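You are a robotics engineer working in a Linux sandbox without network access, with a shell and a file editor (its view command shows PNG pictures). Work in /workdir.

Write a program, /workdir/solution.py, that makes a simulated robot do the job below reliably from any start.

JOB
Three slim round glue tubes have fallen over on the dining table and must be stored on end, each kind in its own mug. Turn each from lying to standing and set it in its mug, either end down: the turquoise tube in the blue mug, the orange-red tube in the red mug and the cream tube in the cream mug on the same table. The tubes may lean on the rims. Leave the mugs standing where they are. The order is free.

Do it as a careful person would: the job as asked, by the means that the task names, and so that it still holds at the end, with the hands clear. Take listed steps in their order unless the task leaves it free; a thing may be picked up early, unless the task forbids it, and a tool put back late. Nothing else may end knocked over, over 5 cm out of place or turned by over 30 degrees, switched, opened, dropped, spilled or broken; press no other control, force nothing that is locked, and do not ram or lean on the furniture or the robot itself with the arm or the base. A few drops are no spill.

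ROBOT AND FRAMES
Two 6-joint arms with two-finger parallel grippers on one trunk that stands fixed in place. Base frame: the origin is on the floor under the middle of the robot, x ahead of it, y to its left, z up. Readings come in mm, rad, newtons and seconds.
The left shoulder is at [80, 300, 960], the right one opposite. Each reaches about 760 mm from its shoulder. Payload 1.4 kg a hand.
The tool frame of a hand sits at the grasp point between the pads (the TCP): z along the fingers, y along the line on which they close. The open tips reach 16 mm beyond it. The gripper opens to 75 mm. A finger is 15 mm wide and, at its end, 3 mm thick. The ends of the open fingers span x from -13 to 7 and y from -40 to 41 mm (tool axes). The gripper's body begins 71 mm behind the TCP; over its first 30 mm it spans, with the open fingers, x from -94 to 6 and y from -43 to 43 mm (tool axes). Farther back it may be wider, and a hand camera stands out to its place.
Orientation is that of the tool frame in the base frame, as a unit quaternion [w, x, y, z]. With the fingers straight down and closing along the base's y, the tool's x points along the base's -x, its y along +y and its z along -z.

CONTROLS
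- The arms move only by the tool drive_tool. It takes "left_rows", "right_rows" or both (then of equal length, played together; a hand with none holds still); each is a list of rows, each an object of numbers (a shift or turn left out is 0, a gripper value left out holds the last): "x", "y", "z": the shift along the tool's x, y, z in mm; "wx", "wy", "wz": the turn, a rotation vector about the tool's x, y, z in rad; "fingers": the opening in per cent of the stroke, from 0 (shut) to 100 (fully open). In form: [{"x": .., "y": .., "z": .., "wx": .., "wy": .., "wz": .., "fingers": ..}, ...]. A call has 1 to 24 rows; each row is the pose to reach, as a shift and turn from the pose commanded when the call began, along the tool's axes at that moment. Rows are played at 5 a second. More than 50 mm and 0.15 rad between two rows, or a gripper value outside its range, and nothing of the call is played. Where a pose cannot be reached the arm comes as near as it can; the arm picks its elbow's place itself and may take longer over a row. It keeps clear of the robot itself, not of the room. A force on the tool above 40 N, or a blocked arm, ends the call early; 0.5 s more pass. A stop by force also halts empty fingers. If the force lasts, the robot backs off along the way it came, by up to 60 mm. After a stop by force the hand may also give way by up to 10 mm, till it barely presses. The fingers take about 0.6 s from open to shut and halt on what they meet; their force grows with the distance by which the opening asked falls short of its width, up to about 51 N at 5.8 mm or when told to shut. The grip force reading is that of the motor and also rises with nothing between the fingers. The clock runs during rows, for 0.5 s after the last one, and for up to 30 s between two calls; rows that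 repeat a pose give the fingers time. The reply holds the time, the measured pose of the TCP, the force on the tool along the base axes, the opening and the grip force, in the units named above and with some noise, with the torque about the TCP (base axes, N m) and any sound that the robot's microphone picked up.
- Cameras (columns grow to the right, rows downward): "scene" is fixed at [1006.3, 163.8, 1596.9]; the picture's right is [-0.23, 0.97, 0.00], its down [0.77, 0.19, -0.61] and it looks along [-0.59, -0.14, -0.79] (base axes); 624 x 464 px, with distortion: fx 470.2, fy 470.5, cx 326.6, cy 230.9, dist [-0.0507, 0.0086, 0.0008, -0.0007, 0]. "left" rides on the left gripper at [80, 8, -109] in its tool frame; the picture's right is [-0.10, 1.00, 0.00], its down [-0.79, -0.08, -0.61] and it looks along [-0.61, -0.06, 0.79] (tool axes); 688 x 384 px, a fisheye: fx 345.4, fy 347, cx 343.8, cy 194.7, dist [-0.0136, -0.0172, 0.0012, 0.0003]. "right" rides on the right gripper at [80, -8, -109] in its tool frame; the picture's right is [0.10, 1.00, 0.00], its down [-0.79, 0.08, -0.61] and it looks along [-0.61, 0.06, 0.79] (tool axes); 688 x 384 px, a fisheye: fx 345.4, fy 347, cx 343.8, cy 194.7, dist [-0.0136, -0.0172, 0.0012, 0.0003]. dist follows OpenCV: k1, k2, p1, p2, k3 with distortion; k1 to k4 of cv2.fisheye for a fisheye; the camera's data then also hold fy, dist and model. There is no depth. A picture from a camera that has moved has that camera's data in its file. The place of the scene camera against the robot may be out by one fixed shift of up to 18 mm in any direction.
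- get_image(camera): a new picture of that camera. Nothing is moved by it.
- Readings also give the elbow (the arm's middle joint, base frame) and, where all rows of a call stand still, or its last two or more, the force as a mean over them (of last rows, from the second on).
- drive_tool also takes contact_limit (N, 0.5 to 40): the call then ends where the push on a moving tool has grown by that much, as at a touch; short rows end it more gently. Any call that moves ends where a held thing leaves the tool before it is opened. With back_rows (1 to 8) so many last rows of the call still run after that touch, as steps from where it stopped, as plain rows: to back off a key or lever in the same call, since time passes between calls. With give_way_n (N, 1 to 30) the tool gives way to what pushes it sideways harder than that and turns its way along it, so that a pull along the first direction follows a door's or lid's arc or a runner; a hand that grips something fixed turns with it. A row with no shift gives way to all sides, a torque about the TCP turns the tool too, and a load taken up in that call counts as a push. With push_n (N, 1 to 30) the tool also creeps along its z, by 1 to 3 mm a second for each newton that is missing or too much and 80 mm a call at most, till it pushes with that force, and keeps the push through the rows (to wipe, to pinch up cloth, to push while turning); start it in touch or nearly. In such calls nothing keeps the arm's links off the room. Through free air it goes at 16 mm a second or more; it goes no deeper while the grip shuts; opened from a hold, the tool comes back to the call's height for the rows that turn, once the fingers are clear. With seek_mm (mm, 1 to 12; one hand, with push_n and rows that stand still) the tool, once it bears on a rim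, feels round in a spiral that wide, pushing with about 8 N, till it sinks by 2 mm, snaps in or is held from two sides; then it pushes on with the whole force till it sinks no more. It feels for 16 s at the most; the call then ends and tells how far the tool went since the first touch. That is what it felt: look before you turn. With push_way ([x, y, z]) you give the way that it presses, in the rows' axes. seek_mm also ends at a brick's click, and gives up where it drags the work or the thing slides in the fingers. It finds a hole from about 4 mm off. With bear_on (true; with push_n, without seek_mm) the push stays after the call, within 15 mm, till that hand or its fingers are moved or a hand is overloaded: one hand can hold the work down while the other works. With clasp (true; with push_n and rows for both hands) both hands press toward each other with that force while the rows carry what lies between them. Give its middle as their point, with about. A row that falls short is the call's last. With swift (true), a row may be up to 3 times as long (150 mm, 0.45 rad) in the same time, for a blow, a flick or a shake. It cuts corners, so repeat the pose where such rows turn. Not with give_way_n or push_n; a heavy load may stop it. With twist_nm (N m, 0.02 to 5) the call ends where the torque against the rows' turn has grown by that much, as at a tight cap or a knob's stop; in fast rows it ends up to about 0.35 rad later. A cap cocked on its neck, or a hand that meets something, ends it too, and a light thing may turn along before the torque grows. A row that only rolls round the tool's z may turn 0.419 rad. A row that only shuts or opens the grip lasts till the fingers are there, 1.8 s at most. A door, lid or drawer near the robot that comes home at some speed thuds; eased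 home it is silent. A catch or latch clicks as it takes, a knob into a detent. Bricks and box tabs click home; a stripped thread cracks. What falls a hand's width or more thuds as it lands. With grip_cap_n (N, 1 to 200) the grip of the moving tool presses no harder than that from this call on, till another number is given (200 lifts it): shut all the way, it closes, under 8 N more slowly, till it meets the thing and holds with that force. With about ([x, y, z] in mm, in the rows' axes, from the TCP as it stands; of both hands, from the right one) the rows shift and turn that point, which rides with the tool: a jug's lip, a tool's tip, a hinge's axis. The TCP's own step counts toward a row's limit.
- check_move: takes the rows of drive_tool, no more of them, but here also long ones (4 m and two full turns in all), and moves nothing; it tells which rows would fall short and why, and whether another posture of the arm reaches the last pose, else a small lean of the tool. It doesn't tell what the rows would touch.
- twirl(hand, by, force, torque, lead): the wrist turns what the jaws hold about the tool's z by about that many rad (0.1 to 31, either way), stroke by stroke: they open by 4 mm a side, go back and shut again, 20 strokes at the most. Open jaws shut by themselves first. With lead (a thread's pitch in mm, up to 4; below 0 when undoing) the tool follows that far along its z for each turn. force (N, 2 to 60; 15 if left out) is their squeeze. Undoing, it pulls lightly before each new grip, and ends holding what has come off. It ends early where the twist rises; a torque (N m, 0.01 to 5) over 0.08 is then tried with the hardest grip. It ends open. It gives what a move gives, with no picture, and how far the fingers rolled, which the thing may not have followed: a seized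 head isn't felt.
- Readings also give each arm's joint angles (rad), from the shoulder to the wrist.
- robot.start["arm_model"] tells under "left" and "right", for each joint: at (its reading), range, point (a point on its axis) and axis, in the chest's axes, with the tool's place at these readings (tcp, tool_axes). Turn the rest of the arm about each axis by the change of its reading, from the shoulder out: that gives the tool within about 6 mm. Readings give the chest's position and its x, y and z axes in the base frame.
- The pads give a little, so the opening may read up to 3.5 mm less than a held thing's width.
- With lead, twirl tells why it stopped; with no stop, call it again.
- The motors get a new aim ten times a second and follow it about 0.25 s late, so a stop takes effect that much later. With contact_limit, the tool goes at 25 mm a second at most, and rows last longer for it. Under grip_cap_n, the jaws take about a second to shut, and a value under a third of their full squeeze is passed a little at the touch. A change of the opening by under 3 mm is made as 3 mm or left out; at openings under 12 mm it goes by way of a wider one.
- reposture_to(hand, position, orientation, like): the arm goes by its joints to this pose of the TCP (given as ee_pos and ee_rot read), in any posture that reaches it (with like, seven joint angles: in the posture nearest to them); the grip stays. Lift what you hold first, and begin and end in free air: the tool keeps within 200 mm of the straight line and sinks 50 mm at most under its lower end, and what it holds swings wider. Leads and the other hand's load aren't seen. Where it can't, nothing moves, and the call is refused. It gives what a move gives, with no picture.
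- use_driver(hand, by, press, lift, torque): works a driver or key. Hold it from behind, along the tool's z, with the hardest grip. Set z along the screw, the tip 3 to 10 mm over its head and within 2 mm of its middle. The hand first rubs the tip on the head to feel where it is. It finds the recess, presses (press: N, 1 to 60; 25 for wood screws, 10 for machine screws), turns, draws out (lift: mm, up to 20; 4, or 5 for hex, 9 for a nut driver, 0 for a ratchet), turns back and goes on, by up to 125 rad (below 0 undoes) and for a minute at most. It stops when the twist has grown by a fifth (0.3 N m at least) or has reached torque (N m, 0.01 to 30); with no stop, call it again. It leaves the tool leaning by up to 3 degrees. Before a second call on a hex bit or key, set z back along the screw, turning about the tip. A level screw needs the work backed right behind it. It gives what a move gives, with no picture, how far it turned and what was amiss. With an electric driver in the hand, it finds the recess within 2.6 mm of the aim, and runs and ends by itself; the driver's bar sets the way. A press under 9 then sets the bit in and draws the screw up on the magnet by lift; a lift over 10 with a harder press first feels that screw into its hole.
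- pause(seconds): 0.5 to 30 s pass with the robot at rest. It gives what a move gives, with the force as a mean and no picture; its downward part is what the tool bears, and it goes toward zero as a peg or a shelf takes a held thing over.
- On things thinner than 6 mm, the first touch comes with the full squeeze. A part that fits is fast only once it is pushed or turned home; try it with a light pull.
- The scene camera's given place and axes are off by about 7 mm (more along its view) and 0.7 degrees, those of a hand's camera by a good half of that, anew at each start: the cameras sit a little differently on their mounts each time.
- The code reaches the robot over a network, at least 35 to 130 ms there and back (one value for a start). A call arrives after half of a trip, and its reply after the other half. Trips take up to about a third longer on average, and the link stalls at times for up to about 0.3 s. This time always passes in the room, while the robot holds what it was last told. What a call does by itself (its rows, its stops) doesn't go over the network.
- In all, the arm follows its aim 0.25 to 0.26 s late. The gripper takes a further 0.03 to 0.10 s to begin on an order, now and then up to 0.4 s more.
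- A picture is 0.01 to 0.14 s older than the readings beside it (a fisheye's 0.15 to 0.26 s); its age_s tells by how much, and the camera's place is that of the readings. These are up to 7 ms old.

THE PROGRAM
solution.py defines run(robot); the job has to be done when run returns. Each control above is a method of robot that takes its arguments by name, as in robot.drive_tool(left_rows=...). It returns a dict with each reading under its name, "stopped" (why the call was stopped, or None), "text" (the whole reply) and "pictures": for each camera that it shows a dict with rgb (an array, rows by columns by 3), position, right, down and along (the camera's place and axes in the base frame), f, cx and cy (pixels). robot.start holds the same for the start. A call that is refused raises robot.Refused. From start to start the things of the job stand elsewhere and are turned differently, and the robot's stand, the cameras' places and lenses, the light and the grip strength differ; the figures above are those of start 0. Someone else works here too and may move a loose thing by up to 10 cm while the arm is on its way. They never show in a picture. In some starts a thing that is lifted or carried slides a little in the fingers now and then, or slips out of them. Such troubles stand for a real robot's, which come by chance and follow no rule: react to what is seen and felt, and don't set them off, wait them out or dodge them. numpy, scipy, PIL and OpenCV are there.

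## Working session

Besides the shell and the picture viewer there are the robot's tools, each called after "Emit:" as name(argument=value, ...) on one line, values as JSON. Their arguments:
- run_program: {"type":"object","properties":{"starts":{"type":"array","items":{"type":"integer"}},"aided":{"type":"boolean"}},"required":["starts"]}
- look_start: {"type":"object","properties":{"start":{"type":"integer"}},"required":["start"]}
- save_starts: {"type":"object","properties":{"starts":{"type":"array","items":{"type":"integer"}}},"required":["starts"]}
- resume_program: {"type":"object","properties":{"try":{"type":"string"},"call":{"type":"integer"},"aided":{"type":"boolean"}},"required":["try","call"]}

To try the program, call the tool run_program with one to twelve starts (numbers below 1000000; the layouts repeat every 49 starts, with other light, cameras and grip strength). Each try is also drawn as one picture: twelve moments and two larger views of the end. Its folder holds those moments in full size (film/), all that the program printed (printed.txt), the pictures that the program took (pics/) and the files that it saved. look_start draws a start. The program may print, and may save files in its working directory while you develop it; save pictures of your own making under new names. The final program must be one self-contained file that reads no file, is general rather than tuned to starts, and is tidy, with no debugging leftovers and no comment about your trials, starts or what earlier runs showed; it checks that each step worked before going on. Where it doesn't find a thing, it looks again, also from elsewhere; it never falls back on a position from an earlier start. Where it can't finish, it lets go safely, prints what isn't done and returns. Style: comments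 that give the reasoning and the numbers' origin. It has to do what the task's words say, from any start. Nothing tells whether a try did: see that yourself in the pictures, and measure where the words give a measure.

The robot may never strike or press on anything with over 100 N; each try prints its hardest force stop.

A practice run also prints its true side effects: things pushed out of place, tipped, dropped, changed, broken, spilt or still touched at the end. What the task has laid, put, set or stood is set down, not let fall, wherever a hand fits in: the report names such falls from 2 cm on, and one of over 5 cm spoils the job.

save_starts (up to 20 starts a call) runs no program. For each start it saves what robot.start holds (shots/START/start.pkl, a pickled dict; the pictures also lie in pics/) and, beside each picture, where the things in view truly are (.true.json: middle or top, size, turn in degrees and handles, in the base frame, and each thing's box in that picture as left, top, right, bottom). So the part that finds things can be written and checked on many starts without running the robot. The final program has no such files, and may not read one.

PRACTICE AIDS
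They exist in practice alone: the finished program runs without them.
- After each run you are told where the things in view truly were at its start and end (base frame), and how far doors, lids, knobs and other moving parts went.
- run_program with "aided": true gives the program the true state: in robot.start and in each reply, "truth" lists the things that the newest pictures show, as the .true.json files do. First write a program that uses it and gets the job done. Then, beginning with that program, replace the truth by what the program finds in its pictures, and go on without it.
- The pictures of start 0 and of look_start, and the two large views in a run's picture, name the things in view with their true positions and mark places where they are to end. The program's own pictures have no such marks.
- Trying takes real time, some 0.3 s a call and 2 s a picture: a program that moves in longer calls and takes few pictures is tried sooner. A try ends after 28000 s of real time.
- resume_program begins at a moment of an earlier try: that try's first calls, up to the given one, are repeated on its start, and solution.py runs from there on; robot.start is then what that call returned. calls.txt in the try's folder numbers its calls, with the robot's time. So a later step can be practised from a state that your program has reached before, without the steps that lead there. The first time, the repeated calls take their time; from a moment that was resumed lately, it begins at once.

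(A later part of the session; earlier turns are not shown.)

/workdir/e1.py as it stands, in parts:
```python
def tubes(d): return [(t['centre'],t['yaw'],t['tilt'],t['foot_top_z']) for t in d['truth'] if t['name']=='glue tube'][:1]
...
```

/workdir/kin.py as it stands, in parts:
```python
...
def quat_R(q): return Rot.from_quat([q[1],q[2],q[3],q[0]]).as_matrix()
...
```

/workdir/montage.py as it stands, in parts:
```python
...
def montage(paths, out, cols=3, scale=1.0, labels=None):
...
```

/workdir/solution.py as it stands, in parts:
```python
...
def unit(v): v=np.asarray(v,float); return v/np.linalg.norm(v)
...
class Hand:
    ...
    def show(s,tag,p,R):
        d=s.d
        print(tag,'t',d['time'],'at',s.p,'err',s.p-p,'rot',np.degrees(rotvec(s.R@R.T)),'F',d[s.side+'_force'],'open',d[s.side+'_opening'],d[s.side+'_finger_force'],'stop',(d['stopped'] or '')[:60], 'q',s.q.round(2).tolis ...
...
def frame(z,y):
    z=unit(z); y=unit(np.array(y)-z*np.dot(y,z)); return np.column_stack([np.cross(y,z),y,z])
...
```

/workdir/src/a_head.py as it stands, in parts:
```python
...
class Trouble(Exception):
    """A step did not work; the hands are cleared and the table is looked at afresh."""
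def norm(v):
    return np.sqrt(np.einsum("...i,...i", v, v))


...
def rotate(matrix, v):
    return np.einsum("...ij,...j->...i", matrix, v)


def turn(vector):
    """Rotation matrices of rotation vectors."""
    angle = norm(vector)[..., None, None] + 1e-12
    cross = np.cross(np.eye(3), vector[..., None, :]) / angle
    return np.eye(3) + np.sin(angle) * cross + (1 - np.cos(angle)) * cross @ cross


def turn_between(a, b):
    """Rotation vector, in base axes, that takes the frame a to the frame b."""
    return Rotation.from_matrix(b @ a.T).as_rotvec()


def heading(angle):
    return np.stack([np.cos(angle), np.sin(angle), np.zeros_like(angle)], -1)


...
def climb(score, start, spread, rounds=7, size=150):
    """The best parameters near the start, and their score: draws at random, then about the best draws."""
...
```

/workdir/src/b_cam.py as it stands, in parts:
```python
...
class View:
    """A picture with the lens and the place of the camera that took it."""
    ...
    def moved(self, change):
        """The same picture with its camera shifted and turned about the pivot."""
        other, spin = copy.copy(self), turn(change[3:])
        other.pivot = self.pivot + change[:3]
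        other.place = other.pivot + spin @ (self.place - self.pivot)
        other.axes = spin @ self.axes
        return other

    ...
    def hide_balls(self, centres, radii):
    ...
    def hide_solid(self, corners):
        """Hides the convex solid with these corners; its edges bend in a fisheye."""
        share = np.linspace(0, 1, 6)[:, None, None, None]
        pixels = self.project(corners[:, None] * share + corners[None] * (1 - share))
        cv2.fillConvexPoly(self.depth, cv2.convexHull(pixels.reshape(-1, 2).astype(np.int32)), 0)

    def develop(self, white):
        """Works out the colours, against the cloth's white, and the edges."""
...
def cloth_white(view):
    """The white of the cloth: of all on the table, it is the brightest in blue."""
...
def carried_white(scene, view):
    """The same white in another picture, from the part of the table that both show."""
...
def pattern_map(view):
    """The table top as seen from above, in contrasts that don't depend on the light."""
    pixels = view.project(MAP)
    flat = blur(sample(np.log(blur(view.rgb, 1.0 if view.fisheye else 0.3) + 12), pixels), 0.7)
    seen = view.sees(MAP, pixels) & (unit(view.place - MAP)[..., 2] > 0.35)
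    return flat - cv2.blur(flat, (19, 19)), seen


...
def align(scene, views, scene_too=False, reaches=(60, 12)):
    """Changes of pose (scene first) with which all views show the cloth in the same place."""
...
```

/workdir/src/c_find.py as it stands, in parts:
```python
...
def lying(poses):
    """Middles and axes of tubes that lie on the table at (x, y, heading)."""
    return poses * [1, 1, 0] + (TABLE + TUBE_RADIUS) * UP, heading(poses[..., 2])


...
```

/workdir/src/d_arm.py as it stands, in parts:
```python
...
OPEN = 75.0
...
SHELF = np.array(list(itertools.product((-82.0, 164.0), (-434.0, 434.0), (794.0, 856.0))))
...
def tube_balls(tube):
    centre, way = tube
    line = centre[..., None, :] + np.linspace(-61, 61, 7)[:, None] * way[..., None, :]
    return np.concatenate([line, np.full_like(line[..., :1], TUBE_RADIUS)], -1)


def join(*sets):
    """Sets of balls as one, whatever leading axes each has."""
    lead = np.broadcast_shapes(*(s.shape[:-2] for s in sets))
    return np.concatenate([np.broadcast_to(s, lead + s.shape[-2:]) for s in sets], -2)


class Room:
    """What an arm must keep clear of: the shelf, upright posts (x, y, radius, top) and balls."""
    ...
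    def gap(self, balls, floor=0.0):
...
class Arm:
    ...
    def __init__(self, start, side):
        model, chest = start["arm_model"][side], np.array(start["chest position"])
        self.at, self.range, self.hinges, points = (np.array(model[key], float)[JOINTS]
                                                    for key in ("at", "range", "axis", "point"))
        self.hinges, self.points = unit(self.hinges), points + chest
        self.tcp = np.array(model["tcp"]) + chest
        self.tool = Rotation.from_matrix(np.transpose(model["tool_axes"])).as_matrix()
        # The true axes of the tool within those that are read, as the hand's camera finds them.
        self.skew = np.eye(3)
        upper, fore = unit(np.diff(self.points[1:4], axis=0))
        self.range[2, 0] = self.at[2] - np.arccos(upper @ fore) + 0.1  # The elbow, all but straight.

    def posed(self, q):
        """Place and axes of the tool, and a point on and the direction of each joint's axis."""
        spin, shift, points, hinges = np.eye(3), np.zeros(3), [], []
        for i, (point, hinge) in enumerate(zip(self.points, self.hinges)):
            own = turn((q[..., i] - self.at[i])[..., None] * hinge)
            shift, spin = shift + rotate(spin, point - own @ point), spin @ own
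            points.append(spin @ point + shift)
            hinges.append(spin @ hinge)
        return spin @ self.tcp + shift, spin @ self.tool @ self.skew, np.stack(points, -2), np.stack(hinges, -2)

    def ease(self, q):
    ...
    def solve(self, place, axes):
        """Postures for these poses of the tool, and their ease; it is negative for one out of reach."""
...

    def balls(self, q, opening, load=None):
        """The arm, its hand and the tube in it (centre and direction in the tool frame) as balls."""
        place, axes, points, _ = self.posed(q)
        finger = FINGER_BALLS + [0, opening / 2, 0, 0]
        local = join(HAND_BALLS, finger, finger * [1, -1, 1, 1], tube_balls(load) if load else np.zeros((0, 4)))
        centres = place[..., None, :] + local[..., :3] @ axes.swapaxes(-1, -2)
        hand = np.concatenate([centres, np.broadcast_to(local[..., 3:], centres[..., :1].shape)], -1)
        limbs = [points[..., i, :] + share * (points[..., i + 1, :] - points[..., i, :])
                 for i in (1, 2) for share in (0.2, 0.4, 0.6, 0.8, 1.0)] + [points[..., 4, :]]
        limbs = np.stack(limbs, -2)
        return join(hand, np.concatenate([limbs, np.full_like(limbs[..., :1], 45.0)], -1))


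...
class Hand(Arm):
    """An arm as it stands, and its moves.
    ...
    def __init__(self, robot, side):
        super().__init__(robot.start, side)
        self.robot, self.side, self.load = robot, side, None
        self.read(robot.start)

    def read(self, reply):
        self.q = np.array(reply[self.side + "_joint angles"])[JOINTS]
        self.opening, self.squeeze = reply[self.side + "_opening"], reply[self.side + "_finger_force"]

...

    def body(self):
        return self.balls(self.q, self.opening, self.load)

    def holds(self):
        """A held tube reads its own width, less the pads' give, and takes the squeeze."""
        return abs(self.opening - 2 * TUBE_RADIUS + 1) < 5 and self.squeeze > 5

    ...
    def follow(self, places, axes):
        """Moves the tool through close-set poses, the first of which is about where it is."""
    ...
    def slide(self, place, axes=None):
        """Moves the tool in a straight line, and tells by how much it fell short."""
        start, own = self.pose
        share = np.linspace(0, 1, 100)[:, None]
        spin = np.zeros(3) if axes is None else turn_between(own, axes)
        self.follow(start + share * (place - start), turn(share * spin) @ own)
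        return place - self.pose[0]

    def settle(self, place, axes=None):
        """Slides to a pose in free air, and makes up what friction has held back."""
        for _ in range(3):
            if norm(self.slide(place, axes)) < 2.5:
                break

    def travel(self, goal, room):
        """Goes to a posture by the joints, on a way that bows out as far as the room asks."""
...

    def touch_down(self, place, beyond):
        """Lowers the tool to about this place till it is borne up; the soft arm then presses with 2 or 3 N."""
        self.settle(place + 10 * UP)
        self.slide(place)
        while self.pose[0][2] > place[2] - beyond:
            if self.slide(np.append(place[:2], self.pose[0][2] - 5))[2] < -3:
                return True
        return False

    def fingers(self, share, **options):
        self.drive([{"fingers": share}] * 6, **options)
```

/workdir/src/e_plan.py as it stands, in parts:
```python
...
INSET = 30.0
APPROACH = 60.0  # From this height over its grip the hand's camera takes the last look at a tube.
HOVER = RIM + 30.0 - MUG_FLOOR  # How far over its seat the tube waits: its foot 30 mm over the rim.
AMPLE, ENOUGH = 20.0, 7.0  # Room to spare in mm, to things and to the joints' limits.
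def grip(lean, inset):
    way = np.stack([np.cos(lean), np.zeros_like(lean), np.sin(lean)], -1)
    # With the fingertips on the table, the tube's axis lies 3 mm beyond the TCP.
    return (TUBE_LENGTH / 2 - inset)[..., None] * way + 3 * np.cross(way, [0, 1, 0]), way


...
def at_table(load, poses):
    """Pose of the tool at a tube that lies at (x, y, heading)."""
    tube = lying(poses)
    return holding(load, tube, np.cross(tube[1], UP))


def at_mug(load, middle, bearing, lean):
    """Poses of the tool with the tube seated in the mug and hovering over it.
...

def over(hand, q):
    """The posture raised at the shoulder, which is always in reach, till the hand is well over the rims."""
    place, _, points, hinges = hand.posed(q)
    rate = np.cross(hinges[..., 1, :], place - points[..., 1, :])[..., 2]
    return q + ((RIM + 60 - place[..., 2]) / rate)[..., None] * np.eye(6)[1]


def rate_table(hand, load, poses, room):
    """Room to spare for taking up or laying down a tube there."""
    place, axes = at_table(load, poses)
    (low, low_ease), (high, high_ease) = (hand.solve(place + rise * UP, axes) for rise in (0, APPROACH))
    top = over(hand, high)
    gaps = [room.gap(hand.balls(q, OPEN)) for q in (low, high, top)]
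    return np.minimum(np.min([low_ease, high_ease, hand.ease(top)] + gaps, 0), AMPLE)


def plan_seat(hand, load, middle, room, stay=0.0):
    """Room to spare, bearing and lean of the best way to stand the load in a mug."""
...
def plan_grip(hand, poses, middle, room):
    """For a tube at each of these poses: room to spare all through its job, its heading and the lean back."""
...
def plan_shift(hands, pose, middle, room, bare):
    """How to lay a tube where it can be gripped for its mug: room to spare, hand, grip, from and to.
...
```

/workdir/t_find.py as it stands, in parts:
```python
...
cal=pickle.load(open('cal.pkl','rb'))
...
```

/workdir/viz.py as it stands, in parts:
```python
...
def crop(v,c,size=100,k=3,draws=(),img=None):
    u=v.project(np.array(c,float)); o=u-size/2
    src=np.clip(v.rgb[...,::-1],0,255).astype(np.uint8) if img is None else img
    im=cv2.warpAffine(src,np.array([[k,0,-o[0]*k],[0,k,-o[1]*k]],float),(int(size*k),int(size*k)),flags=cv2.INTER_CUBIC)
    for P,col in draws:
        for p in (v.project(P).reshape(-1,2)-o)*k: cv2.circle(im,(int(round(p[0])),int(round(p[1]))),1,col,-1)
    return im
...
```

```bash
cd /workdir && python - <<'E'
s=open('src/d_arm.py').read()
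s=s.replace('''        # The true axes of the tool within those that are read, as the hand's camera finds them.
        self.skew = np.eye(3)
''','''        # How the tool truly lies against its readings, as last seen: a shift in the base frame
        # and a turn in its own. Every pose worked out here is the true one.
        self.offset, self.skew = np.zeros(3), np.eye(3)
''')
s=s.replace('''        return spin @ self.tcp + shift, spin @ self.tool @ self.skew, np.stack(points, -2), np.stack(hinges, -2)
''','''        place = spin @ self.tcp + shift + self.offset
        return place, spin @ self.tool @ self.skew, np.stack(points, -2), np.stack(hinges, -2)
''')
s=s.replace('''        self.read(robot.start)

''','''        self.read(robot.start)
        camera, (place, axes) = View(robot.start["pictures"][side]), self.pose
        self.mount = (camera.place - place) @ axes, axes.T @ camera.axes

''')
s=s.replace('''    def body(self):
        return self.balls(self.q, self.opening, self.load)
''','''    def correct(self, change):
        """Takes in a shift and a turn about the TCP by which the tool is seen to be off."""
        axes = self.pose[1]
        self.offset, self.skew = self.offset + change[:3], self.skew @ axes.T @ turn(change[3:]) @ axes

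    def body(self):
        return self.balls(self.q, self.opening, self.load)
''')
i=s.index('    def touch_down'); j=s.index('    def fingers')
s=s[:i]+'''    def touch_down(self, place, axes, beyond):
        """Lowers the tool till it is borne up, at about this place or at most so far beyond it.

        The arm gives about 2 mm to a newton, so a touch shows as a step that it doesn't make.
        The stages are short enough that it meets anything in the way with 10 N or so.
        """
        start = self.pose[0]
        for stage in np.linspace(start, place + 10 * UP, int((start[2] - place[2]) / 55) + 2)[1:]:
            if norm(self.slide(stage, axes)) > 14:
                raise Trouble(f"something is in the way of the {self.side} hand")
        self.settle(place + 10 * UP, axes)
        for depth in np.arange(0, beyond + 1, 4):
            if self.slide(place - depth * UP)[2] < -3.5:
                break

    def rise(self):
        """Brings the hand and its load over the rims: straight up as far as it reaches, then from the shoulder."""
        body = self.body()
        lack = RIM + 20 - (body[:, 2] - body[:, 3]).min()
        if lack > 10:
            place, axes = self.pose
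            # What lies close in front of the shelf is drawn away from it on the way up.
            away = np.clip(SHELF[-1, 0] + 30 - (body[:, 0] - body[:, 3])[body[:, 2] < RIM].min(initial=999), 0, 25)
            places = place + np.linspace(0, 1, 12)[:, None] * [away, 0, lack]
            q, ease = self.solve(places, axes)
            last = max(np.flatnonzero(ease > 0), default=0)
            self.slide(places[last])
            if last < len(places) - 1:
                self.swing(self.raised(self.q, place[2] + lack))

    def swing(self, goal):
        self.follow(*self.posed(np.linspace(self.q, goal, 200))[:2])

'''+s[j:]
s=s.replace('''    def balls(self, q''','''    def raised(self, q, height):
        """The posture turned up at the shoulder alone, which is always in reach, to about this height of the TCP."""
        place, _, points, hinges = self.posed(q)
        rate = np.cross(hinges[..., 1, :], place - points[..., 1, :])[..., 2]
        return q + ((height - place[..., 2]) / rate)[..., None] * np.eye(6)[1]

    def balls(self, q''')
s=s.replace('''        for _ in range(3):
            if norm(self.slide(place, axes)) < 2.5:
                break
''','''        for _ in range(2):
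            if norm(place - self.pose[0]) > 2.5:
                self.slide(place, axes)
''').replace('''"""Slides to a pose in free air, and makes up what friction has held back."""''','''"""Makes up, in free air, what friction has held back."""''')
open('src/d_arm.py','w').write(s)
s=open('src/e_plan.py').read()
i=s.index('def over(hand'); j=s.index('def rate_table')
s=s[:i]+s[j:]
s=s.replace('top = over(hand, high)','top = hand.raised(high, OVER)')
s=s.replace('HOVER = RIM','OVER = RIM + 60.0  # Height of the TCP at which the hand comes to a tube, with all of it over the rims.\nHOVER = RIM')
s+='''

def plan_watch(hand, spot, room):
    """A posture, clear of the room, from which the hand's camera has a good view of this spot."""
    # The fingers fill the lower half of the picture: the spot is to lie 14 degrees over its middle.
    aim = hand.mount[1] @ unit(np.array([0, -0.25, 1]))

    def score(q):
        place, axes = hand.posed(q)[:2]
        ray = spot - place - rotate(axes, hand.mount[0])
        sight = spot - np.linspace(0.15, 0.9, 6)[:, None] * ray[:, None]
        # From 33 cm and 45 degrees it sees into a mug, the tube over it, and enough of the cloth.
        faults = [norm(unit(ray) - rotate(axes, aim)) / 0.08, (norm(ray) - 330) / 120,
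                  (unit(ray)[:, 2] + 0.7) / 0.12, axes[:, 2, 1] / 0.3, norm(q - hand.q) / 2,
                  np.maximum(60 - room.gap(hand.balls(q, OPEN), RIM), 0) / 8, np.maximum(AMPLE - hand.ease(q), 0) / 5,
                  np.maximum(-room.gap(np.pad(sight, ((0, 0), (0, 0), (0, 1)), constant_values=15)), 0) / 15]
        return -np.square(faults).sum(0)

    return climb(score, hand.q, [0.5, 0.4, 0.4, 0.5, 0.5, 0.5], 16, 200)[0]
'''
open('src/e_plan.py','w').write(s)
E
cat > src/f_eyes.py <<'E'


def gripper_solids(opening):
    """Corners of the fingers and the rail in the tool frame, 4 mm too wide for the camera's loose seat."""
    tip = list(itertools.product((-17, 11), (-4, 7), (20,)))
    root = list(itertools.product((-96, 12), (-4, 31), (-51, -75)))
    finger = np.array(tip + root) + [0, opening / 2, 0]
    return [finger, finger * [1, -1, 1], np.array(list(itertools.product((-98, 10), (-60, 60), (-67, -95))))]


class Eyes:
    """Takes pictures and puts them all into one frame.

    A hand's camera is some degrees off its readings and the scene camera some mm. But all of
    them see the same flat, patterned cloth: the first three pictures together set the scene
    camera right, and each later picture of a hand is matched with that first scene picture.
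    """

    def __init__(self, robot, hands):
        self.robot, self.hands = robot, hands
        self.scene_change, self.reference = np.zeros(6), None

    def shoot(self, camera):
        return View(self.robot.get_image(camera=camera)["pictures"][camera])

    def hide_robot(self, view, hands):
        for hand in hands:
            balls = hand.balls(hand.q, hand.opening)
            view.hide_balls(balls[:, :3], balls[:, 3] + 4)
        return view

    def from_scene(self):
        view = self.shoot("scene").moved(self.scene_change)
        view.hide_solid(SHELF)
        return self.hide_robot(view, self.hands)

    def from_hand(self, hand):
        view, (place, axes) = self.shoot(hand.side), hand.pose
        view.pivot, view.place, view.axes = place, place + axes @ hand.mount[0], axes @ hand.mount[1]
        for corners in gripper_solids(hand.opening):
            view.hide_solid(place + corners @ axes.T)
        return self.hide_robot(view, [other for other in self.hands if other is not hand])

    def look(self, hands):
        """Views from these hands and, last, from the scene camera."""
        # A hand's picture is a quarter of a second old, so the arms rest first.
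        reply = self.robot.pause(seconds=0.5)
        for hand in self.hands:
            hand.read(reply)
        views, scene = [self.from_hand(hand) for hand in hands], self.from_scene()
        if self.reference is None:
            self.scene_change, changes = align(scene, views, scene_too=True, reaches=(70, 24, 8))
            self.reference = scene = scene.moved(self.scene_change)
            scene.pattern, scene.white = pattern_map(scene), cloth_white(scene)
        else:
            changes = align(self.reference, views)[1]
        scene.develop(carried_white(self.reference, scene))
        for i, (hand, change) in enumerate(zip(hands, changes)):
            if change is not None:
                hand.correct(change)
                views[i] = views[i].moved(change)
            views[i].develop(carried_white(self.reference, views[i]))
        return views + [scene]
E
cat > src/g_job.py <<'E'


GOOD = 12.0  # With less room to spare than this, a tube is first laid where it is easier to take.


class Job:
    def __init__(self, robot):
        self.hands = [Hand(robot, "left"), Hand(robot, "right")]
        self.eyes = Eyes(robot, self.hands)
        self.mugs = {}  # Name: x, y and the heading of the handle.
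        self.tubes = {}  # Name: x, y and heading of those that lie on the table.
        self.released, self.stored = set(), set()  # Tubes let go in their mugs, and those seen there.
        self.bare = np.zeros((0, 2))  # Points known to be on the table.
        self.source = None  # Where the tube in the hand was taken from.

    def other(self, hand):
        return self.hands[hand is self.hands[0]]

    def room(self, hand, skip=None):
        posts = []
        for tube, mug in MUG_OF.items():
            if mug in self.mugs:
                x, y, angle = self.mugs[mug]
                posts.append([x, y, MUG_RADIUS, RIM])
                if np.isnan(angle):
                    posts.append([x, y, MUG_HANDLE, RIM - 8])
                else:
                    posts += [[x + r * np.cos(angle), y + r * np.sin(angle), 12, RIM - 8] for r in (50, 66)]
                if tube in self.released:
                    # Leaning as far as it can, the tube's top reaches 55 mm from the middle.
                    posts.append([x, y, 55, MUG_FLOOR + TUBE_LENGTH])
            if tube in self.tubes and tube != skip:
                posts += [[x, y, r, z + r] for x, y, z, r in tube_balls(lying(self.tubes[tube]))]
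        return Room(posts, self.other(hand).body())

    def park(self):
        """Both hands back and to the side, where they hide nothing and their cameras see the table."""
        for hand in self.hands:
            hand.rise()
        for hand in sorted(self.hands, key=lambda h: -h.pose[0][0]):
            out = heading(np.radians(-30.0 if hand.side == "left" else 30.0))
            goal = hand.solve(np.array([320, hand.points[0, 1], 990]), frame(-unit(out + 0.25 * UP), np.cross(UP, out)))[0]
            if norm(goal - hand.q) > 0.15:
                hand.travel(goal, self.room(hand))

    def watch(self, hand, spot, busy=np.zeros((0, 4))):
        """Points a free hand's camera at a spot, out of the way of these balls and of the scene camera's sight."""
        sight = spot + np.arange(150, 450, 50)[:, None] * unit(self.eyes.reference.place - spot)
        room = self.room(hand)
        wider = Room(room.posts, join(room.balls, busy, np.pad(sight, ((0, 0), (0, 1)), constant_values=-20)))
        hand.travel(plan_watch(hand, spot, wider), room)

    def update(self, views):
        """Finds the mugs and the lying tubes again, and gives the names of those that it found."""
        raise NotImplementedError

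    def survey(self):
        self.park()
        self.update(self.eyes.look(self.hands))
        for name in self.released:
            self.stored.add(name)

    def take(self, hand, name, load, pose):
        """Grips the tube that lies at this pose, and lifts it over the rims."""
        place, axes = at_table(load, pose)
        near_q = hand.solve(place + APPROACH * UP, axes)[0]
        hand.travel(hand.raised(near_q, OVER), self.room(hand))
        for last in (False, True):
            # Someone may have moved the tube, or a mug into the way.
            found = self.update(self.eyes.look([hand]))
            if name not in found:
                raise Trouble(f"the {name} is not where it was")
            now = self.tubes[name] - [0, 0, np.pi * np.round((self.tubes[name][2] - pose[2]) / np.pi)]
            if norm((now - pose) * [1, 1, 100]) > 25 or rate_table(hand, load, now, self.room(hand, name)) < -5:
                raise Trouble(f"things have moved about the {name}")
            place, axes = at_table(load, now)
            if not last:
                hand.swing(hand.solve(place + APPROACH * UP, axes)[0])
        hand.touch_down(place, axes, 8)
        hand.fingers(0, grip_cap_n=GRIP)
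        if not hand.holds():
            raise Trouble(f"the fingers did not close on the {name}")
        # The fingers have drawn the tube into their middle.
        (place, axes), (centre, way) = hand.pose, lying(now)
        hand.load = (centre - place) @ axes * [1, 0, 1], unit(way @ axes * [1, 0, 1])
        self.source = now
        del self.tubes[name]
        hand.rise()

    def lay(self, hand, pose):
        """Lays the held tube on the table."""
        place, axes = at_table(hand.load, pose)
        near_q = hand.solve(place + APPROACH * UP, axes)[0]
        hand.travel(hand.raised(near_q, OVER), self.room(hand))
        hand.swing(near_q)
        hand.touch_down(place, axes, 12)
        self.let_go(hand)

    def let_go(self, hand):
        hand.load = None
        hand.fingers(100)
        hand.rise()

    def stand(self, hand, name):
        """Turns the held tube upright over its mug, centres it there by sight, and sets it down."""
        mug, watcher, looked = MUG_OF[name], self.other(hand), False
        for _ in range(7):
            room = self.room(hand)
            spare, bearing, lean = plan_seat(hand, hand.load, self.mugs[mug], room, stay=5.0 * looked)
            if spare < -5:
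                raise Trouble(f"the {mug} can't be reached with this grip")
            seated, hovering, axes = at_mug(hand.load, self.mugs[mug], bearing, lean)
            place, own = hand.pose
            foot = hand.load[0] + TUBE_LENGTH / 2 * hand.load[1]
            if looked and norm((hovering + axes @ foot - place - own @ foot)[:2]) < 6 and norm(turn_between(own, axes)) < 0.06:
                break
            hand.travel(hand.solve(hovering, axes)[0], room)
            hand.settle(hovering, axes)
            looked = self.sight_load(hand, name)
        else:
            raise Trouble(f"the {name} could not be centred over its mug")
        hand.touch_down(seated, axes, 12)
        self.sight_load(hand, name)
        self.released.add(name)
        self.let_go(hand)

    def sight_load(self, hand, name):
        raise NotImplementedError

    def store(self, hand, name, lean, pose):
        load, middle, room = grip(lean, np.array(INSET)), self.mugs[MUG_OF[name]], self.room(hand, name)
        _, bearing, tilt = plan_seat(hand, load, middle, room)
        seated, hovering, axes = at_mug(load, middle, bearing, tilt)
        place, own = at_table(load, pose)
        q = hand.solve(np.array([place, place + 130 * UP, hovering, seated]), np.array([own, own, axes, axes]))[0]
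        busy = hand.balls(np.vstack([q, (q[1] + q[2]) / 2]), OPEN).reshape(-1, 4)
        self.watch(self.other(hand), np.append(middle[:2], RIM + 20), busy[busy[:, 3] > 18])
        self.take(hand, name, load, pose)
        self.stand(hand, name)

    def step(self):
        """Stores one tube, or lays it where it can be taken for that. False if nothing can be done."""
        def reach(name):
            return min(norm(self.mugs[MUG_OF[name]][:2] - hand.points[0, :2]) for hand in self.hands)

        # The farthest mug first: then no hand has to reach past a standing tube.
        names = sorted((name for name in self.tubes if MUG_OF[name] in self.mugs), key=reach, reverse=True)
        for least, name in itertools.product((ENOUGH, 0.0), names):
            pose, middle = self.tubes[name], self.mugs[MUG_OF[name]]
            plans = [[hand] + [part[0] for part in plan_grip(hand, pose[None], middle, self.room(hand, name))]
                     for hand in self.hands]
            hand, spare, angle, lean = max(plans, key=lambda p: p[1] - 0.01 * norm(middle[:2] - p[0].points[0, :2]))
            if spare < GOOD:
                shift = plan_shift(self.hands, pose, middle, Room(self.room(hand, name).posts), self.bare)
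                if shift and shift[0] > max(spare + 4, least):
                    _, hand, load, start, goal = shift
                    self.take(hand, name, load, start)
                    self.lay(hand, goal)
                    self.tubes[name] = goal
                    return True
            if spare >= least:
                self.store(hand, name, lean, np.append(pose[:2], angle))
                return True
        return False

    def clear_hands(self):
        """After trouble: a tube that is still held goes back where it was, and the fingers open."""
        for hand in self.hands:
            if hand.load:
                hand.rise()
                self.lay(hand, self.source)
            elif hand.opening < OPEN - 5:
                self.let_go(hand)


GRIP = 30.0


def run(robot):
    job = Job(robot)
    for _ in range(12):
        try:
            job.clear_hands()
            job.survey()
            if not job.step():
                break
        except Trouble as trouble:
            print(f"Trouble: {trouble}.")
    for name, mug in MUG_OF.items():
        if name not in job.stored:
            print(f"Not done: the {name} was not seen to stand in the {mug}.")
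E
cat > dbg.py <<'E'


# ---------------- debugging wrapper (not part of the final program) ----------------
import pickle, time, traceback
np.set_printoptions(precision=1, suppress=True, linewidth=200)
LOG = []
STATE = {}
TN = list(MUG_OF); MN = list(MUG_OF.values())


class Spy:
    def __init__(s, robot):
        s.r = robot; s.start = robot.start; s.Refused = robot.Refused; s.n = 0; s.t = 0; s.pics = {}; s.truth = None; s.moves = []
    def drive_tool(s, **k):
        s.n += 1
        d = s.r.drive_tool(**k); s.t = d['time']; side = 'left' if 'left_rows' in k else 'right'
        s.moves.append((s.n, side, k, {a: b for a, b in d.items() if a not in ('pictures',)}))
        if d['stopped']: print('  stop', s.n, d['stopped'][:150], d[side + '_opening'], d[side + '_finger_force'])
        return d
    def pause(s, **k):
        s.n += 1; d = s.r.pause(**k); s.t = d['time']; s.last = {a: b for a, b in d.items() if a != 'pictures'}; return d
    def get_image(s, camera):
        s.n += 1; d = s.r.get_image(camera=camera)
        s.pics[camera] = (s.n, {a: b for a, b in d['pictures'][camera].items() if a != 'rgb'})
        if camera == 'scene' and 'truth' in d: s.truth = d['truth']
        return d


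def true_things(truth):
    if not truth: return None
    T = [t for t in truth if t['name'] == 'glue tube']; M = [t for t in truth if t['name'] == 'mug']
    if len(T) != 3 or len(M) != 3: return None
    o = {}
    for n, t in zip(TN, T):
        y, a = np.radians([t['yaw'], t['tilt']])
        o[n] = (np.array(t['centre']), np.array([np.sin(y) * np.sin(a), -np.cos(y) * np.sin(a), np.cos(a)]))
    for n, t in zip(MN, M):
        y = np.radians(t['yaw']); o[n] = np.r_[np.array(t['centre'][:2]) - 19.5 * heading(y)[:2], y]
    return o


_look = Eyes.look
def look(self, hands, *a, **k):
    spy = self.robot; spy.pics = {}
    before = [(h.offset.copy(), h.skew.copy(), h.load) for h in self.hands]
    job = STATE['job']
    views = _look(self, hands, *a, **k)
    tt = true_things(spy.truth)
    if tt: STATE['true'] = tt
    LOG.append(dict(tag=[f.name for f in traceback.extract_stack()[-5:-1]], pics=spy.pics, reply=spy.last, hands=[h.side for h in hands], before=before,
                    after=[(h.offset.copy(), h.skew.copy()) for h in self.hands], true=tt, truth=spy.truth, n=spy.n, name=STATE.get('name'),
                    mugs=dict(job.mugs), tubes=dict(job.tubes), released=set(job.released)))
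    return views
Eyes.look = look


def traced(cls, name, show=lambda *a: ''):
    f = getattr(cls, name)
    def g(self, *a, **k):
        spy = STATE['spy']
        if name in ('take', 'stand'): STATE['name'] = a[1]
        print(f'{name} #{spy.n} t{spy.t:.0f}', show(*a))
        return f(self, *a, **k)
    setattr(cls, name, g)
traced(Job, 'take', lambda h, n, load, pose: f'{h.side} {n} a={np.degrees(np.arcsin(load[1][2])):.0f} {pose}')
traced(Job, 'lay', lambda h, pose: f'{pose}')
traced(Job, 'stand')

_td = Hand.touch_down
def td(self, place, axes, beyond):
    o = _td(self, place, axes, beyond); print('  touch', self.pose[0] - place, 'off', self.offset, 'skew', np.degrees(turn_between(np.eye(3), self.skew))); return o
Hand.touch_down = td

_init = Job.__init__
def init(self, robot):
    _init(self, robot); STATE['job'] = self
Job.__init__ = init

_run = run
def run(robot):
    spy = STATE['spy'] = Spy(robot); t0 = time.process_time()
    try:
        _run(spy)
    finally:
        pickle.dump(dict(log=LOG, moves=spy.moves, start={a: b for a, b in robot.start.items() if a != 'pictures'},
                         start_pics={c: {a: b for a, b in p.items() if a != 'rgb'} for c, p in robot.start['pictures'].items()}), open('log.pkl', 'wb'))
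        print(f'end #{spy.n} t{spy.t:.0f} cpu {time.process_time() - t0:.0f}')
E
cat > assist.py <<'E'


def update(self, views):
    tt = STATE['true']; found = set()
    for n in MN: self.mugs[n] = tt[n]; found.add(n)
    for n in TN:
        c, u = tt[n]
        if c[2] < 780: self.tubes[n] = np.r_[c[:2], np.arctan2(u[1], u[0])]; found.add(n); self.released.discard(n); self.stored.discard(n)
        else: self.tubes.pop(n, None)
    if not len(self.bare):
        self.bare = np.vstack([tube_balls(tt[n])[:, :2] for n in TN] + [tt[n][None, :2] for n in MN] + [tt[TN[2]][0][None, :2] + [-60, -50]])
    return found
Job.update = update

def sight_load(self, hand, name):
    self.update(self.eyes.look([self.other(hand)]))
    STATE['spy'].get_image(hand.side); LOG[-1]['pics'] = STATE['spy'].pics
    place, axes = hand.pose; c, u = STATE['true'][name]
    e = c - place - axes @ hand.load[0]
    print('  held err', e, 'tilt', np.degrees(np.arccos(abs(u[2]))).round(), np.degrees(np.arccos(abs((axes @ hand.load[1])[2]))).round(), 'to mug', c[:2] - self.mugs[MUG_OF[name]][:2], c[2] - 844)
    hand.correct(np.r_[e, 0, 0, 0])
    return True
Job.sight_load = sight_load
E
cat > build.sh <<'E'
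#!/bin/sh
# usage: build.sh [extra files appended for practice]
cd /workdir && cat src/[a-g]_*.py "$@" > solution.py && python -c "import solution"
E
chmod +x build.sh; ./build.sh dbg.py assist.py
```

```text
(no output)
```

Emit:
run_program(starts=[3,0], aided=true)

```text
start 3: the program ran to its end; ended at 208 s after 175 calls; force stops 0; side effects: none; picture: runs/008_start3/film.png
truly, at the start (base frame, mm): glue tube middle [325.0, -120.0, 774.0], turned -90.0 degrees; mug middle [597.0, -11.0, 807.0], turned 73.0 degrees; glue tube middle [295.0, 0.0, 774.0], turned -90.0 degrees; mug middle [417.0, 190.0, 807.0], turned 166.0 degrees; glue tube middle [475.0, -200.0, 774.0], turned -90.0 degrees; mug middle [784.0, -172.0, 807.0], turned -13.0 degrees; mobile phone middle [460.0, 370.0, 765.0], turned -140.0 degrees
truly, at the end (base frame, mm): glue tube middle [597.0, -31.0, 841.0], turned -64.0 degrees; mug middle [597.0, -11.0, 807.0], turned 73.0 degrees; glue tube middle [440.0, 186.0, 841.0], turned -130.0 degrees; mug middle [417.0, 190.0, 807.0], turned 166.0 degrees; glue tube middle [772.0, -168.0, 841.0], turned -107.0 degrees; mug middle [784.0, -172.0, 807.0], turned -13.0 degrees; mobile phone middle [460.0, 370.0, 765.0], turned -140.0 degrees
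truly, parts that move: remote control channel button slides from 0 (shut) to 3 (open) mm: -0 at the start, -0 to -0 on the way, -0 at the end; remote control power button slides from 0 (shut) to 3 (open) mm: -0 at the start, -0 to -0 on the way, -0 at the end
take #6 t5 right cream tube a=0 [ 475.  -200.    -3.1]
  touch [-3.7 -1.2 -6.2] off [ 0.3 -0.6 -5.3] skew [-1.4  0.7  2.7]
lay #21 t27 [ 470.  -190.     2.3]
  touch [-0.5  1.  -0.2] off [ 0.3 -0.6 -5.3] skew [-1.4  0.7  2.7]
take #38 t52 right cream tube a=5 [ 475.  -187.     2.3]
  touch [ 0.5 -0.2 -6. ] off [ 3.7 -2.4 -4. ] skew [-1.   1.4  2.8]
stand #54 t70 
  held err [1.5 0.9 1.4] tilt 1.0 0.0 to mug [2.  0.6] 114.0
  touch [ 2.2 -0.4 -4.4] off [ 5.2 -1.6 -2.6] skew [-1.   1.4  2.8]
  held err [ 1.6 -0.3  1.8] tilt 2.0 2.0 to mug [ 5.  -0.4] -3.0
take #85 t108 right turquoise tube a=15 [ 325.  -120.    -3.1]
  touch [-0.5 -0.5 -5.2] off [ 0.6 -0.3 -5.3] skew [-1.2  0.4  2.9]
stand #100 t125 
  held err [2.4 0.8 0.2] tilt 2.0 0.0 to mug [1.7 0.6] 114.0
  touch [ 1.3  0.4 -3.5] off [ 3.   0.5 -5.1] skew [-1.2  0.4  2.9]
  held err [ 1.4 -1.3  0.1] tilt 2.0 1.0 to mug [ 3.7 -0.4] -3.0
take #128 t158 left orange-red tube a=15 [295.    0.   -3.1]
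  touch [-0.4  1.1 -3. ] off [ 7.3 11.3 -3.6] skew [-3.   1.8 -0.6]
stand #144 t177 
  held err [  0.5 -13.7 -10.7] tilt 3.0 1.0 to mug [  0.1 -15.3] 102.0
  held err [-0.6  0.5 -0.1] tilt 2.0 0.0 to mug [0.1 0.7] 116.0
  touch [ 1.6 -1.3 -3.6] off [  7.2  -2.  -14.5] skew [-3.   1.8 -0.6]
  held err [2.5 1.9 0.6] tilt 1.0 1.0 to mug [5.1 0.7] -3.0
end #175 t207 cpu 24

start 0: the program ran to its end; ended at 245 s after 202 calls; force stops 0; side effects: none; picture: runs/008_start0/film.png
truly, at the start (base frame, mm): glue tube middle [375.0, -70.0, 774.0], turned -90.0 degrees; mug middle [622.0, 98.0, 807.0], turned 11.0 degrees; glue tube middle [345.0, 50.0, 774.0], turned -90.0 degrees; mug middle [448.0, 222.0, 807.0], turned -136.0 degrees; glue tube middle [525.0, -150.0, 774.0], turned -90.0 degrees; mug middle [793.0, -27.0, 807.0], turned 71.0 degrees; mobile phone middle [510.0, 420.0, 765.0], turned -140.0 degrees
truly, at the end (base frame, mm): glue tube middle [608.0, 94.0, 841.0], turned -45.0 degrees; mug middle [622.0, 98.0, 807.0], turned 11.0 degrees; glue tube middle [469.0, 236.0, 841.0], turned -130.0 degrees; mug middle [448.0, 222.0, 807.0], turned -136.0 degrees; glue tube middle [772.0, -51.0, 841.0], turned 25.0 degrees; mug middle [793.0, -27.0, 807.0], turned 71.0 degrees; mobile phone middle [510.0, 420.0, 765.0], turned -140.0 degrees
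truly, parts that move: remote control channel button slides from 0 (shut) to 3 (open) mm: -0 at the start, -0 to -0 on the way, -0 at the end; remote control power button slides from 0 (shut) to 3 (open) mm: -0 at the start, -0 to -0 on the way, -0 at the end
take #6 t5 right cream tube a=-10 [ 525.  -150.    -3.1]
  touch [ 0.5 -1.   1. ] off [ 3.4 -1.8  1.2] skew [-0.8  0.   1.5]
lay #20 t27 [ 530.  -150.     2.4]
  touch [ 1.9 -0.1  0.9] off [ 3.4 -1.8  1.2] skew [-0.8  0.   1.5]
take #37 t50 right cream tube a=5 [ 530.  -151.     5.5]
Trouble: things have moved about the cream tube.
take #56 t78 right cream tube a=5 [ 565.  -110.    -0.8]
  touch [-0.8 -0.  -1.5] off [-6.4  0.7 -3.1] skew [ 1.1 -1.3  1.2]
stand #74 t100 
  held err [ 2.8 -2.4  5.4] tilt 9.0 10.0 to mug [-8.7 -7.6] 120.0
  touch [ 1.1 -0.6  9. ] off [-3.6 -1.7  2.3] skew [ 1.1 -1.3  1.2]
  held err [ 0.8 -2.4  1.6] tilt 10.0 11.0 to mug [-2.7 -4.6] 12.0
take #102 t136 right turquoise tube a=5 [375.  -70.   -3.1]
  touch [-0.6  0.1 -1.5] off [ 3.9 -0.4 -0.4] skew [-1.1 -0.2  1.4]
stand #118 t154 
  held err [-5.3 -2.9  3.3] tilt 1.0 0.0 to mug [-5.9 -2.3] 116.0
  held err [-1.8  1.5 -0. ] tilt 1.0 0.0 to mug [0.1 1.7] 118.0
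  touch [ 1.4  0.2 -2.5] off [-3.1 -1.8  2.8] skew [-1.1 -0.2  1.4]
  held err [ 0.9 -1.1 -0.5] tilt 2.0 1.0 to mug [ 3.1 -0.3] -3.0
take #153 t192 left orange-red tube a=10 [345.   50.   -3.1]
  touch [-1.8  2.  -7.4] off [ 4.3  5.7 -6.9] skew [-2.3  2.3 -1.6]
stand #168 t210 
  held err [  7.  -11.5  -4.8] tilt 2.0 1.0 to mug [  8.  -12.5] 112.0
  held err [-0.3  0.3 -0.6] tilt 2.0 0.0 to mug [-1.   0.5] 113.0
  touch [ 3.4 -0.1 -5.6] off [ 11.   -5.5 -12.3] skew [-2.3  2.3 -1.6]
  held err [1.2 1.4 2.7] tilt 1.0 2.0 to mug [6.  1.5] -3.0
end #202 t244 cpu 27
```

```bash
cd /workdir && cat > mv.py <<'E'
import pickle,sys,numpy as np
np.set_printoptions(precision=1,suppress=True,linewidth=200)
from kin import quat_R
D=pickle.load(open(sys.argv[1]+'/log.pkl','rb')); a,b=int(sys.argv[2]),int(sys.argv[3])
prev={s:D['start'] for s in('left','right')}
for n,side,k,d in D['moves']:
    p0=np.array(prev[side][side+'_ee_pos']); R=quat_R(prev[side][side+'_ee_rot']); prev[side]=d
    if a<=n<=b:
        rows=k[side+'_rows']; r=rows[-1]; cmd=R@np.array([r.get(x,0) for x in 'xyz']); p=np.array(d[side+'_ee_pos'])
        print(n,side,len(rows),'t',d['time'],'cmd',cmd,'got',p-p0,'at',p,'F',d[side+'_force'],d[side+'_opening'],d[side+'_finger_force'],np.round(d[side+'_joint angles'],2).tolist(),(d['stopped'] or '')[:80])
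E
python mv.py runs/008_start0 66 92
```

```text
66 right 2 t 89.3 cmd [ -1.2  -1.  -25.5] got [ -3.9  -2.4 -34.1] at [539.2 -77.8 806.6] F [6.5, 4.5, -0.8] 74.8 0.1 [0.55, 1.21, 0.0, 0.65, 1.3, 1.68, -1.78] 
67 right 1 t 90.1 cmd [  2.6  -0.1 -16.5] got [  3.6   1.8 -11.8] at [542.8 -76.  794.8] F [6.5, 4.4, -0.4] 74.8 0.1 [0.55, 1.2, 0.0, 0.71, 1.22, 1.68, -1.78] 
68 right 1 t 90.9 cmd [-1.7 -1.5 -5.1] got [-0.9 -1.  -2.8] at [541.9 -77.  792. ] F [2.7, 1.2, 0.2] 74.8 0.1 [0.55, 1.21, 0.0, 0.72, 1.22, 1.68, -1.78] 
69 right 1 t 91.6 cmd [ -0.3  -0.6 -11.8] got [ -2.   -0.8 -11.6] at [539.9 -77.8 780.4] F [-5.3, -2.6, 2.4] 74.8 0.0 [0.55, 1.2, 0.0, 0.76, 1.17, 1.68, -1.78] 
70 right 1 t 92.6 cmd [ 1.4  0.4 -4.8] got [ 0.7 -0.1 -1.6] at [540.6 -77.9 778.8] F [-6.1, -2.6, 2.0] 74.8 0.0 [0.55, 1.21, 0.0, 0.76, 1.17, 1.68, -1.78] 
71 right 1 t 93.4 cmd [ 0.8  0.  -7.1] got [ 0.2  0.1 -0.3] at [540.8 -77.8 778.5] F [-9.7, -5.9, 4.3] 74.5 0.0 [0.55, 1.22, 0.0, 0.75, 1.18, 1.68, -1.78] 
72 right 6 t 96.8 cmd [0. 0. 0.] got [2.6 0.6 0. ] at [543.4 -77.2 778.5] F [-7.2, -3.4, 4.5] 27.1 28.0 [0.55, 1.22, 0.0, 0.74, 1.17, 1.69, -1.78] 
73 right 3 t 98.3 cmd [-0.  -0.1 73.8] got [-1.8 -2.1 54.3] at [541.6 -79.3 832.8] F [8.0, 6.3, -1.0] 27.1 28.1 [0.55, 1.23, 0.0, 0.5, 1.42, 1.69, -1.78] 
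74 right 3 t 99.6 cmd [10.1  6.2 63.4] got [ 8.7  6.2 60.8] at [550.3 -73.1 893.6] F [-8.2, -5.1, -2.5] 27.1 27.9 [0.55, 1.11, 0.0, 0.52, 1.42, 1.69, -1.78] 
75 right 10 t 102.5 cmd [99.3 14.4 92.9] got [98.8 14.1 90.7] at [649.1 -59.  984.3] F [9.2, 5.0, 2.0] 27.1 27.8 [0.48, 1.02, 0.0, 0.52, 0.88, 1.67, -1.26] 
76 right 9 t 104.8 cmd [72.4  4.5 62.8] got [70.3  3.7 75. ] at [ 719.4  -55.3 1059.3] F [10.3, 5.4, 3.0] 27.1 28.2 [0.41, 0.98, 0.0, 0.61, 0.29, 1.63, -0.71] 
77 right 9 t 107.2 cmd [ 53.1   1.6 -52.6] got [ 54.6   1.1 -42.7] at [ 774.   -54.2 1016.6] F [-3.9, -1.4, 2.0] 27.1 27.9 [0.33, 1.15, 0.0, 0.74, -0.39, 1.55, -0.02] 
78 right 1 t 108.0 cmd [ -1.8   0.8 -10.3] got [ -1.1   0.5 -12.1] at [ 772.9  -53.7 1004.5] F [1.8, 0.8, 1.5] 27.1 28.3 [0.33, 1.16, 0.0, 0.78, -0.42, 1.54, -0.02] 
83 right 2 t 110.9 cmd [  1.2   1.9 -36.2] got [  1.3   1.5 -35. ] at [774.2 -52.2 969.5] F [1.4, 1.1, 0.5] 27.1 27.6 [0.33, 1.21, 0.0, 0.81, -0.5, 1.54, -0.02] 
84 right 2 t 111.9 cmd [  1.2   2.2 -37.2] got [  0.6   1.6 -41.4] at [774.8 -50.6 928.1] F [-5.8, -1.9, 1.7] 27.1 27.5 [0.33, 1.29, 0.0, 0.82, -0.58, 1.55, -0.02] 
85 right 2 t 112.8 cmd [  1.7   2.4 -32.4] got [  2.2   3.3 -37. ] at [777.  -47.3 891.1] F [-15.2, -5.7, 4.5] 27.1 27.6 [0.34, 1.39, 0.0, 0.75, -0.62, 1.55, -0.02] 
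86 right 1 t 113.6 cmd [-0.4 -0.7  4.7] got [ 0.  -0.4  3.2] at [777.  -47.7 894.3] F [2.2, -0.1, 1.3] 27.1 28.5 [0.34, 1.39, 0.0, 0.76, -0.64, 1.55, -0.02] 
87 right 1 t 114.4 cmd [-0.5 -0.8 -8.8] got [ 0.6 -0.4  1.1] at [777.6 -48.1 895.4] F [-4.0, -1.9, 3.1] 27.1 27.3 [0.33, 1.4, 0.0, 0.76, -0.65, 1.55, -0.02] 
92 right 6 t 119.0 cmd [0. 0. 0.] got [-0.4 -0.4 -1.4] at [777.2 -48.5 894. ] F [0.7, 0.0, -0.4] 75.0 0.1 [0.33, 1.39, 0.0, 0.76, -0.65, 1.55, -0.02] 
```

View /workdir/runs/008_start0/film.png

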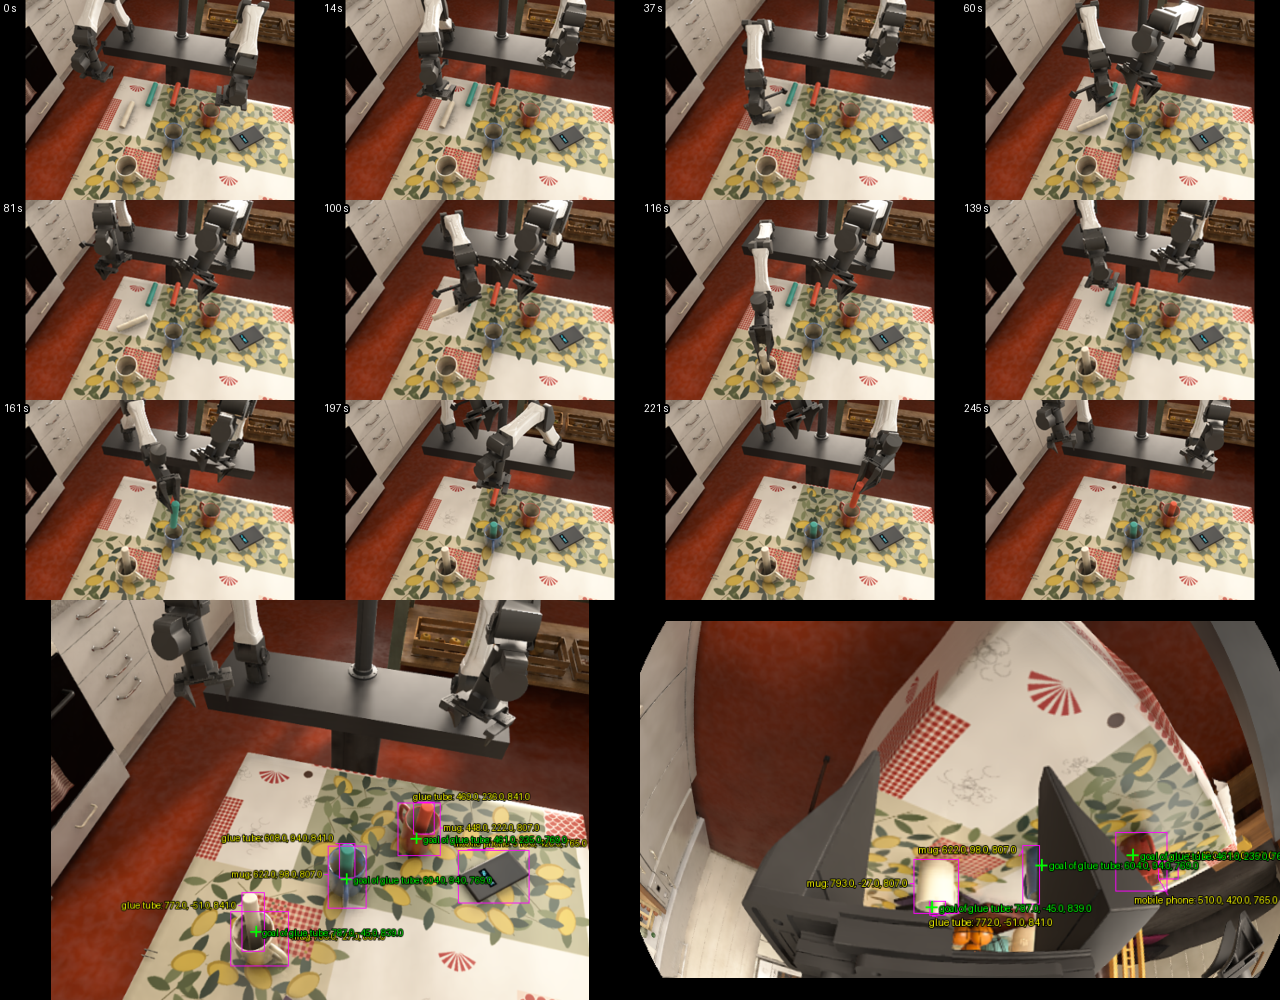

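```bash
cd /workdir && cat > t_v.py <<'E'
exec(open('t_find.py').read().split('R={}')[0])
from viz import *; from montage import montage
ims=[]
for s in (2,4,9,14,33,20):
    d=pickle.load(open(f'shots/{s}/start.pkl','rb')); v=View(d['pictures']['scene']).moved(cal[s][0])
    ims.append(crop(v,[330,-90,760],130,2.5))
montage(ims,'v/a.png',3)
E
python t_v.py
```

```text
(no output)
```

View /workdir/v/a.png

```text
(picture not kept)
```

```bash
cd /workdir && python - <<'E'
s=open('src/d_arm.py').read()
old=s[s.index("        self.settle(place + 10 * UP, axes)\n        for depth"):s.index("    def rise(self)")]
new='''        self.settle(np.append(place[:2], min(self.pose[0][2], place[2] + 10)), axes)
        # Friction can swallow 10 mm of command when a joint turns about, so the higher
        # up the tool stands still, the more it takes to be believed.
        lag = 0.0
        for _ in range(10):
            height = self.pose[0][2] - place[2]
            if height < -beyond or lag > np.clip(3 + 2 * height, 3, 15):
                break
            lag = max(lag - self.slide(place + (height - 5) * UP)[2], 0)
        if height > 14:
            raise Trouble(f"the {self.side} hand is borne up too early")

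'''
s=s.replace(old,new)
open('src/d_arm.py','w').write(s)
s=open('src/g_job.py').read()
s=s.replace('''np.radians(-30.0 if hand.side == "left" else 30.0))
            goal = hand.solve(np.array([320, hand.points[0, 1], 990]), frame(-unit(out + 0.25 * UP), np.cross(UP, out)))[0]''','''np.radians(-45.0 if hand.side == "left" else 45.0))
            goal = hand.solve(np.array([340, 0.93 * hand.points[0, 1], 1000]), frame(-unit(out + 0.5 * UP), np.cross(UP, out)))[0]''')
open('src/g_job.py','w').write(s)
E
./build.sh dbg.py assist.py
```

```text
(no output)
```

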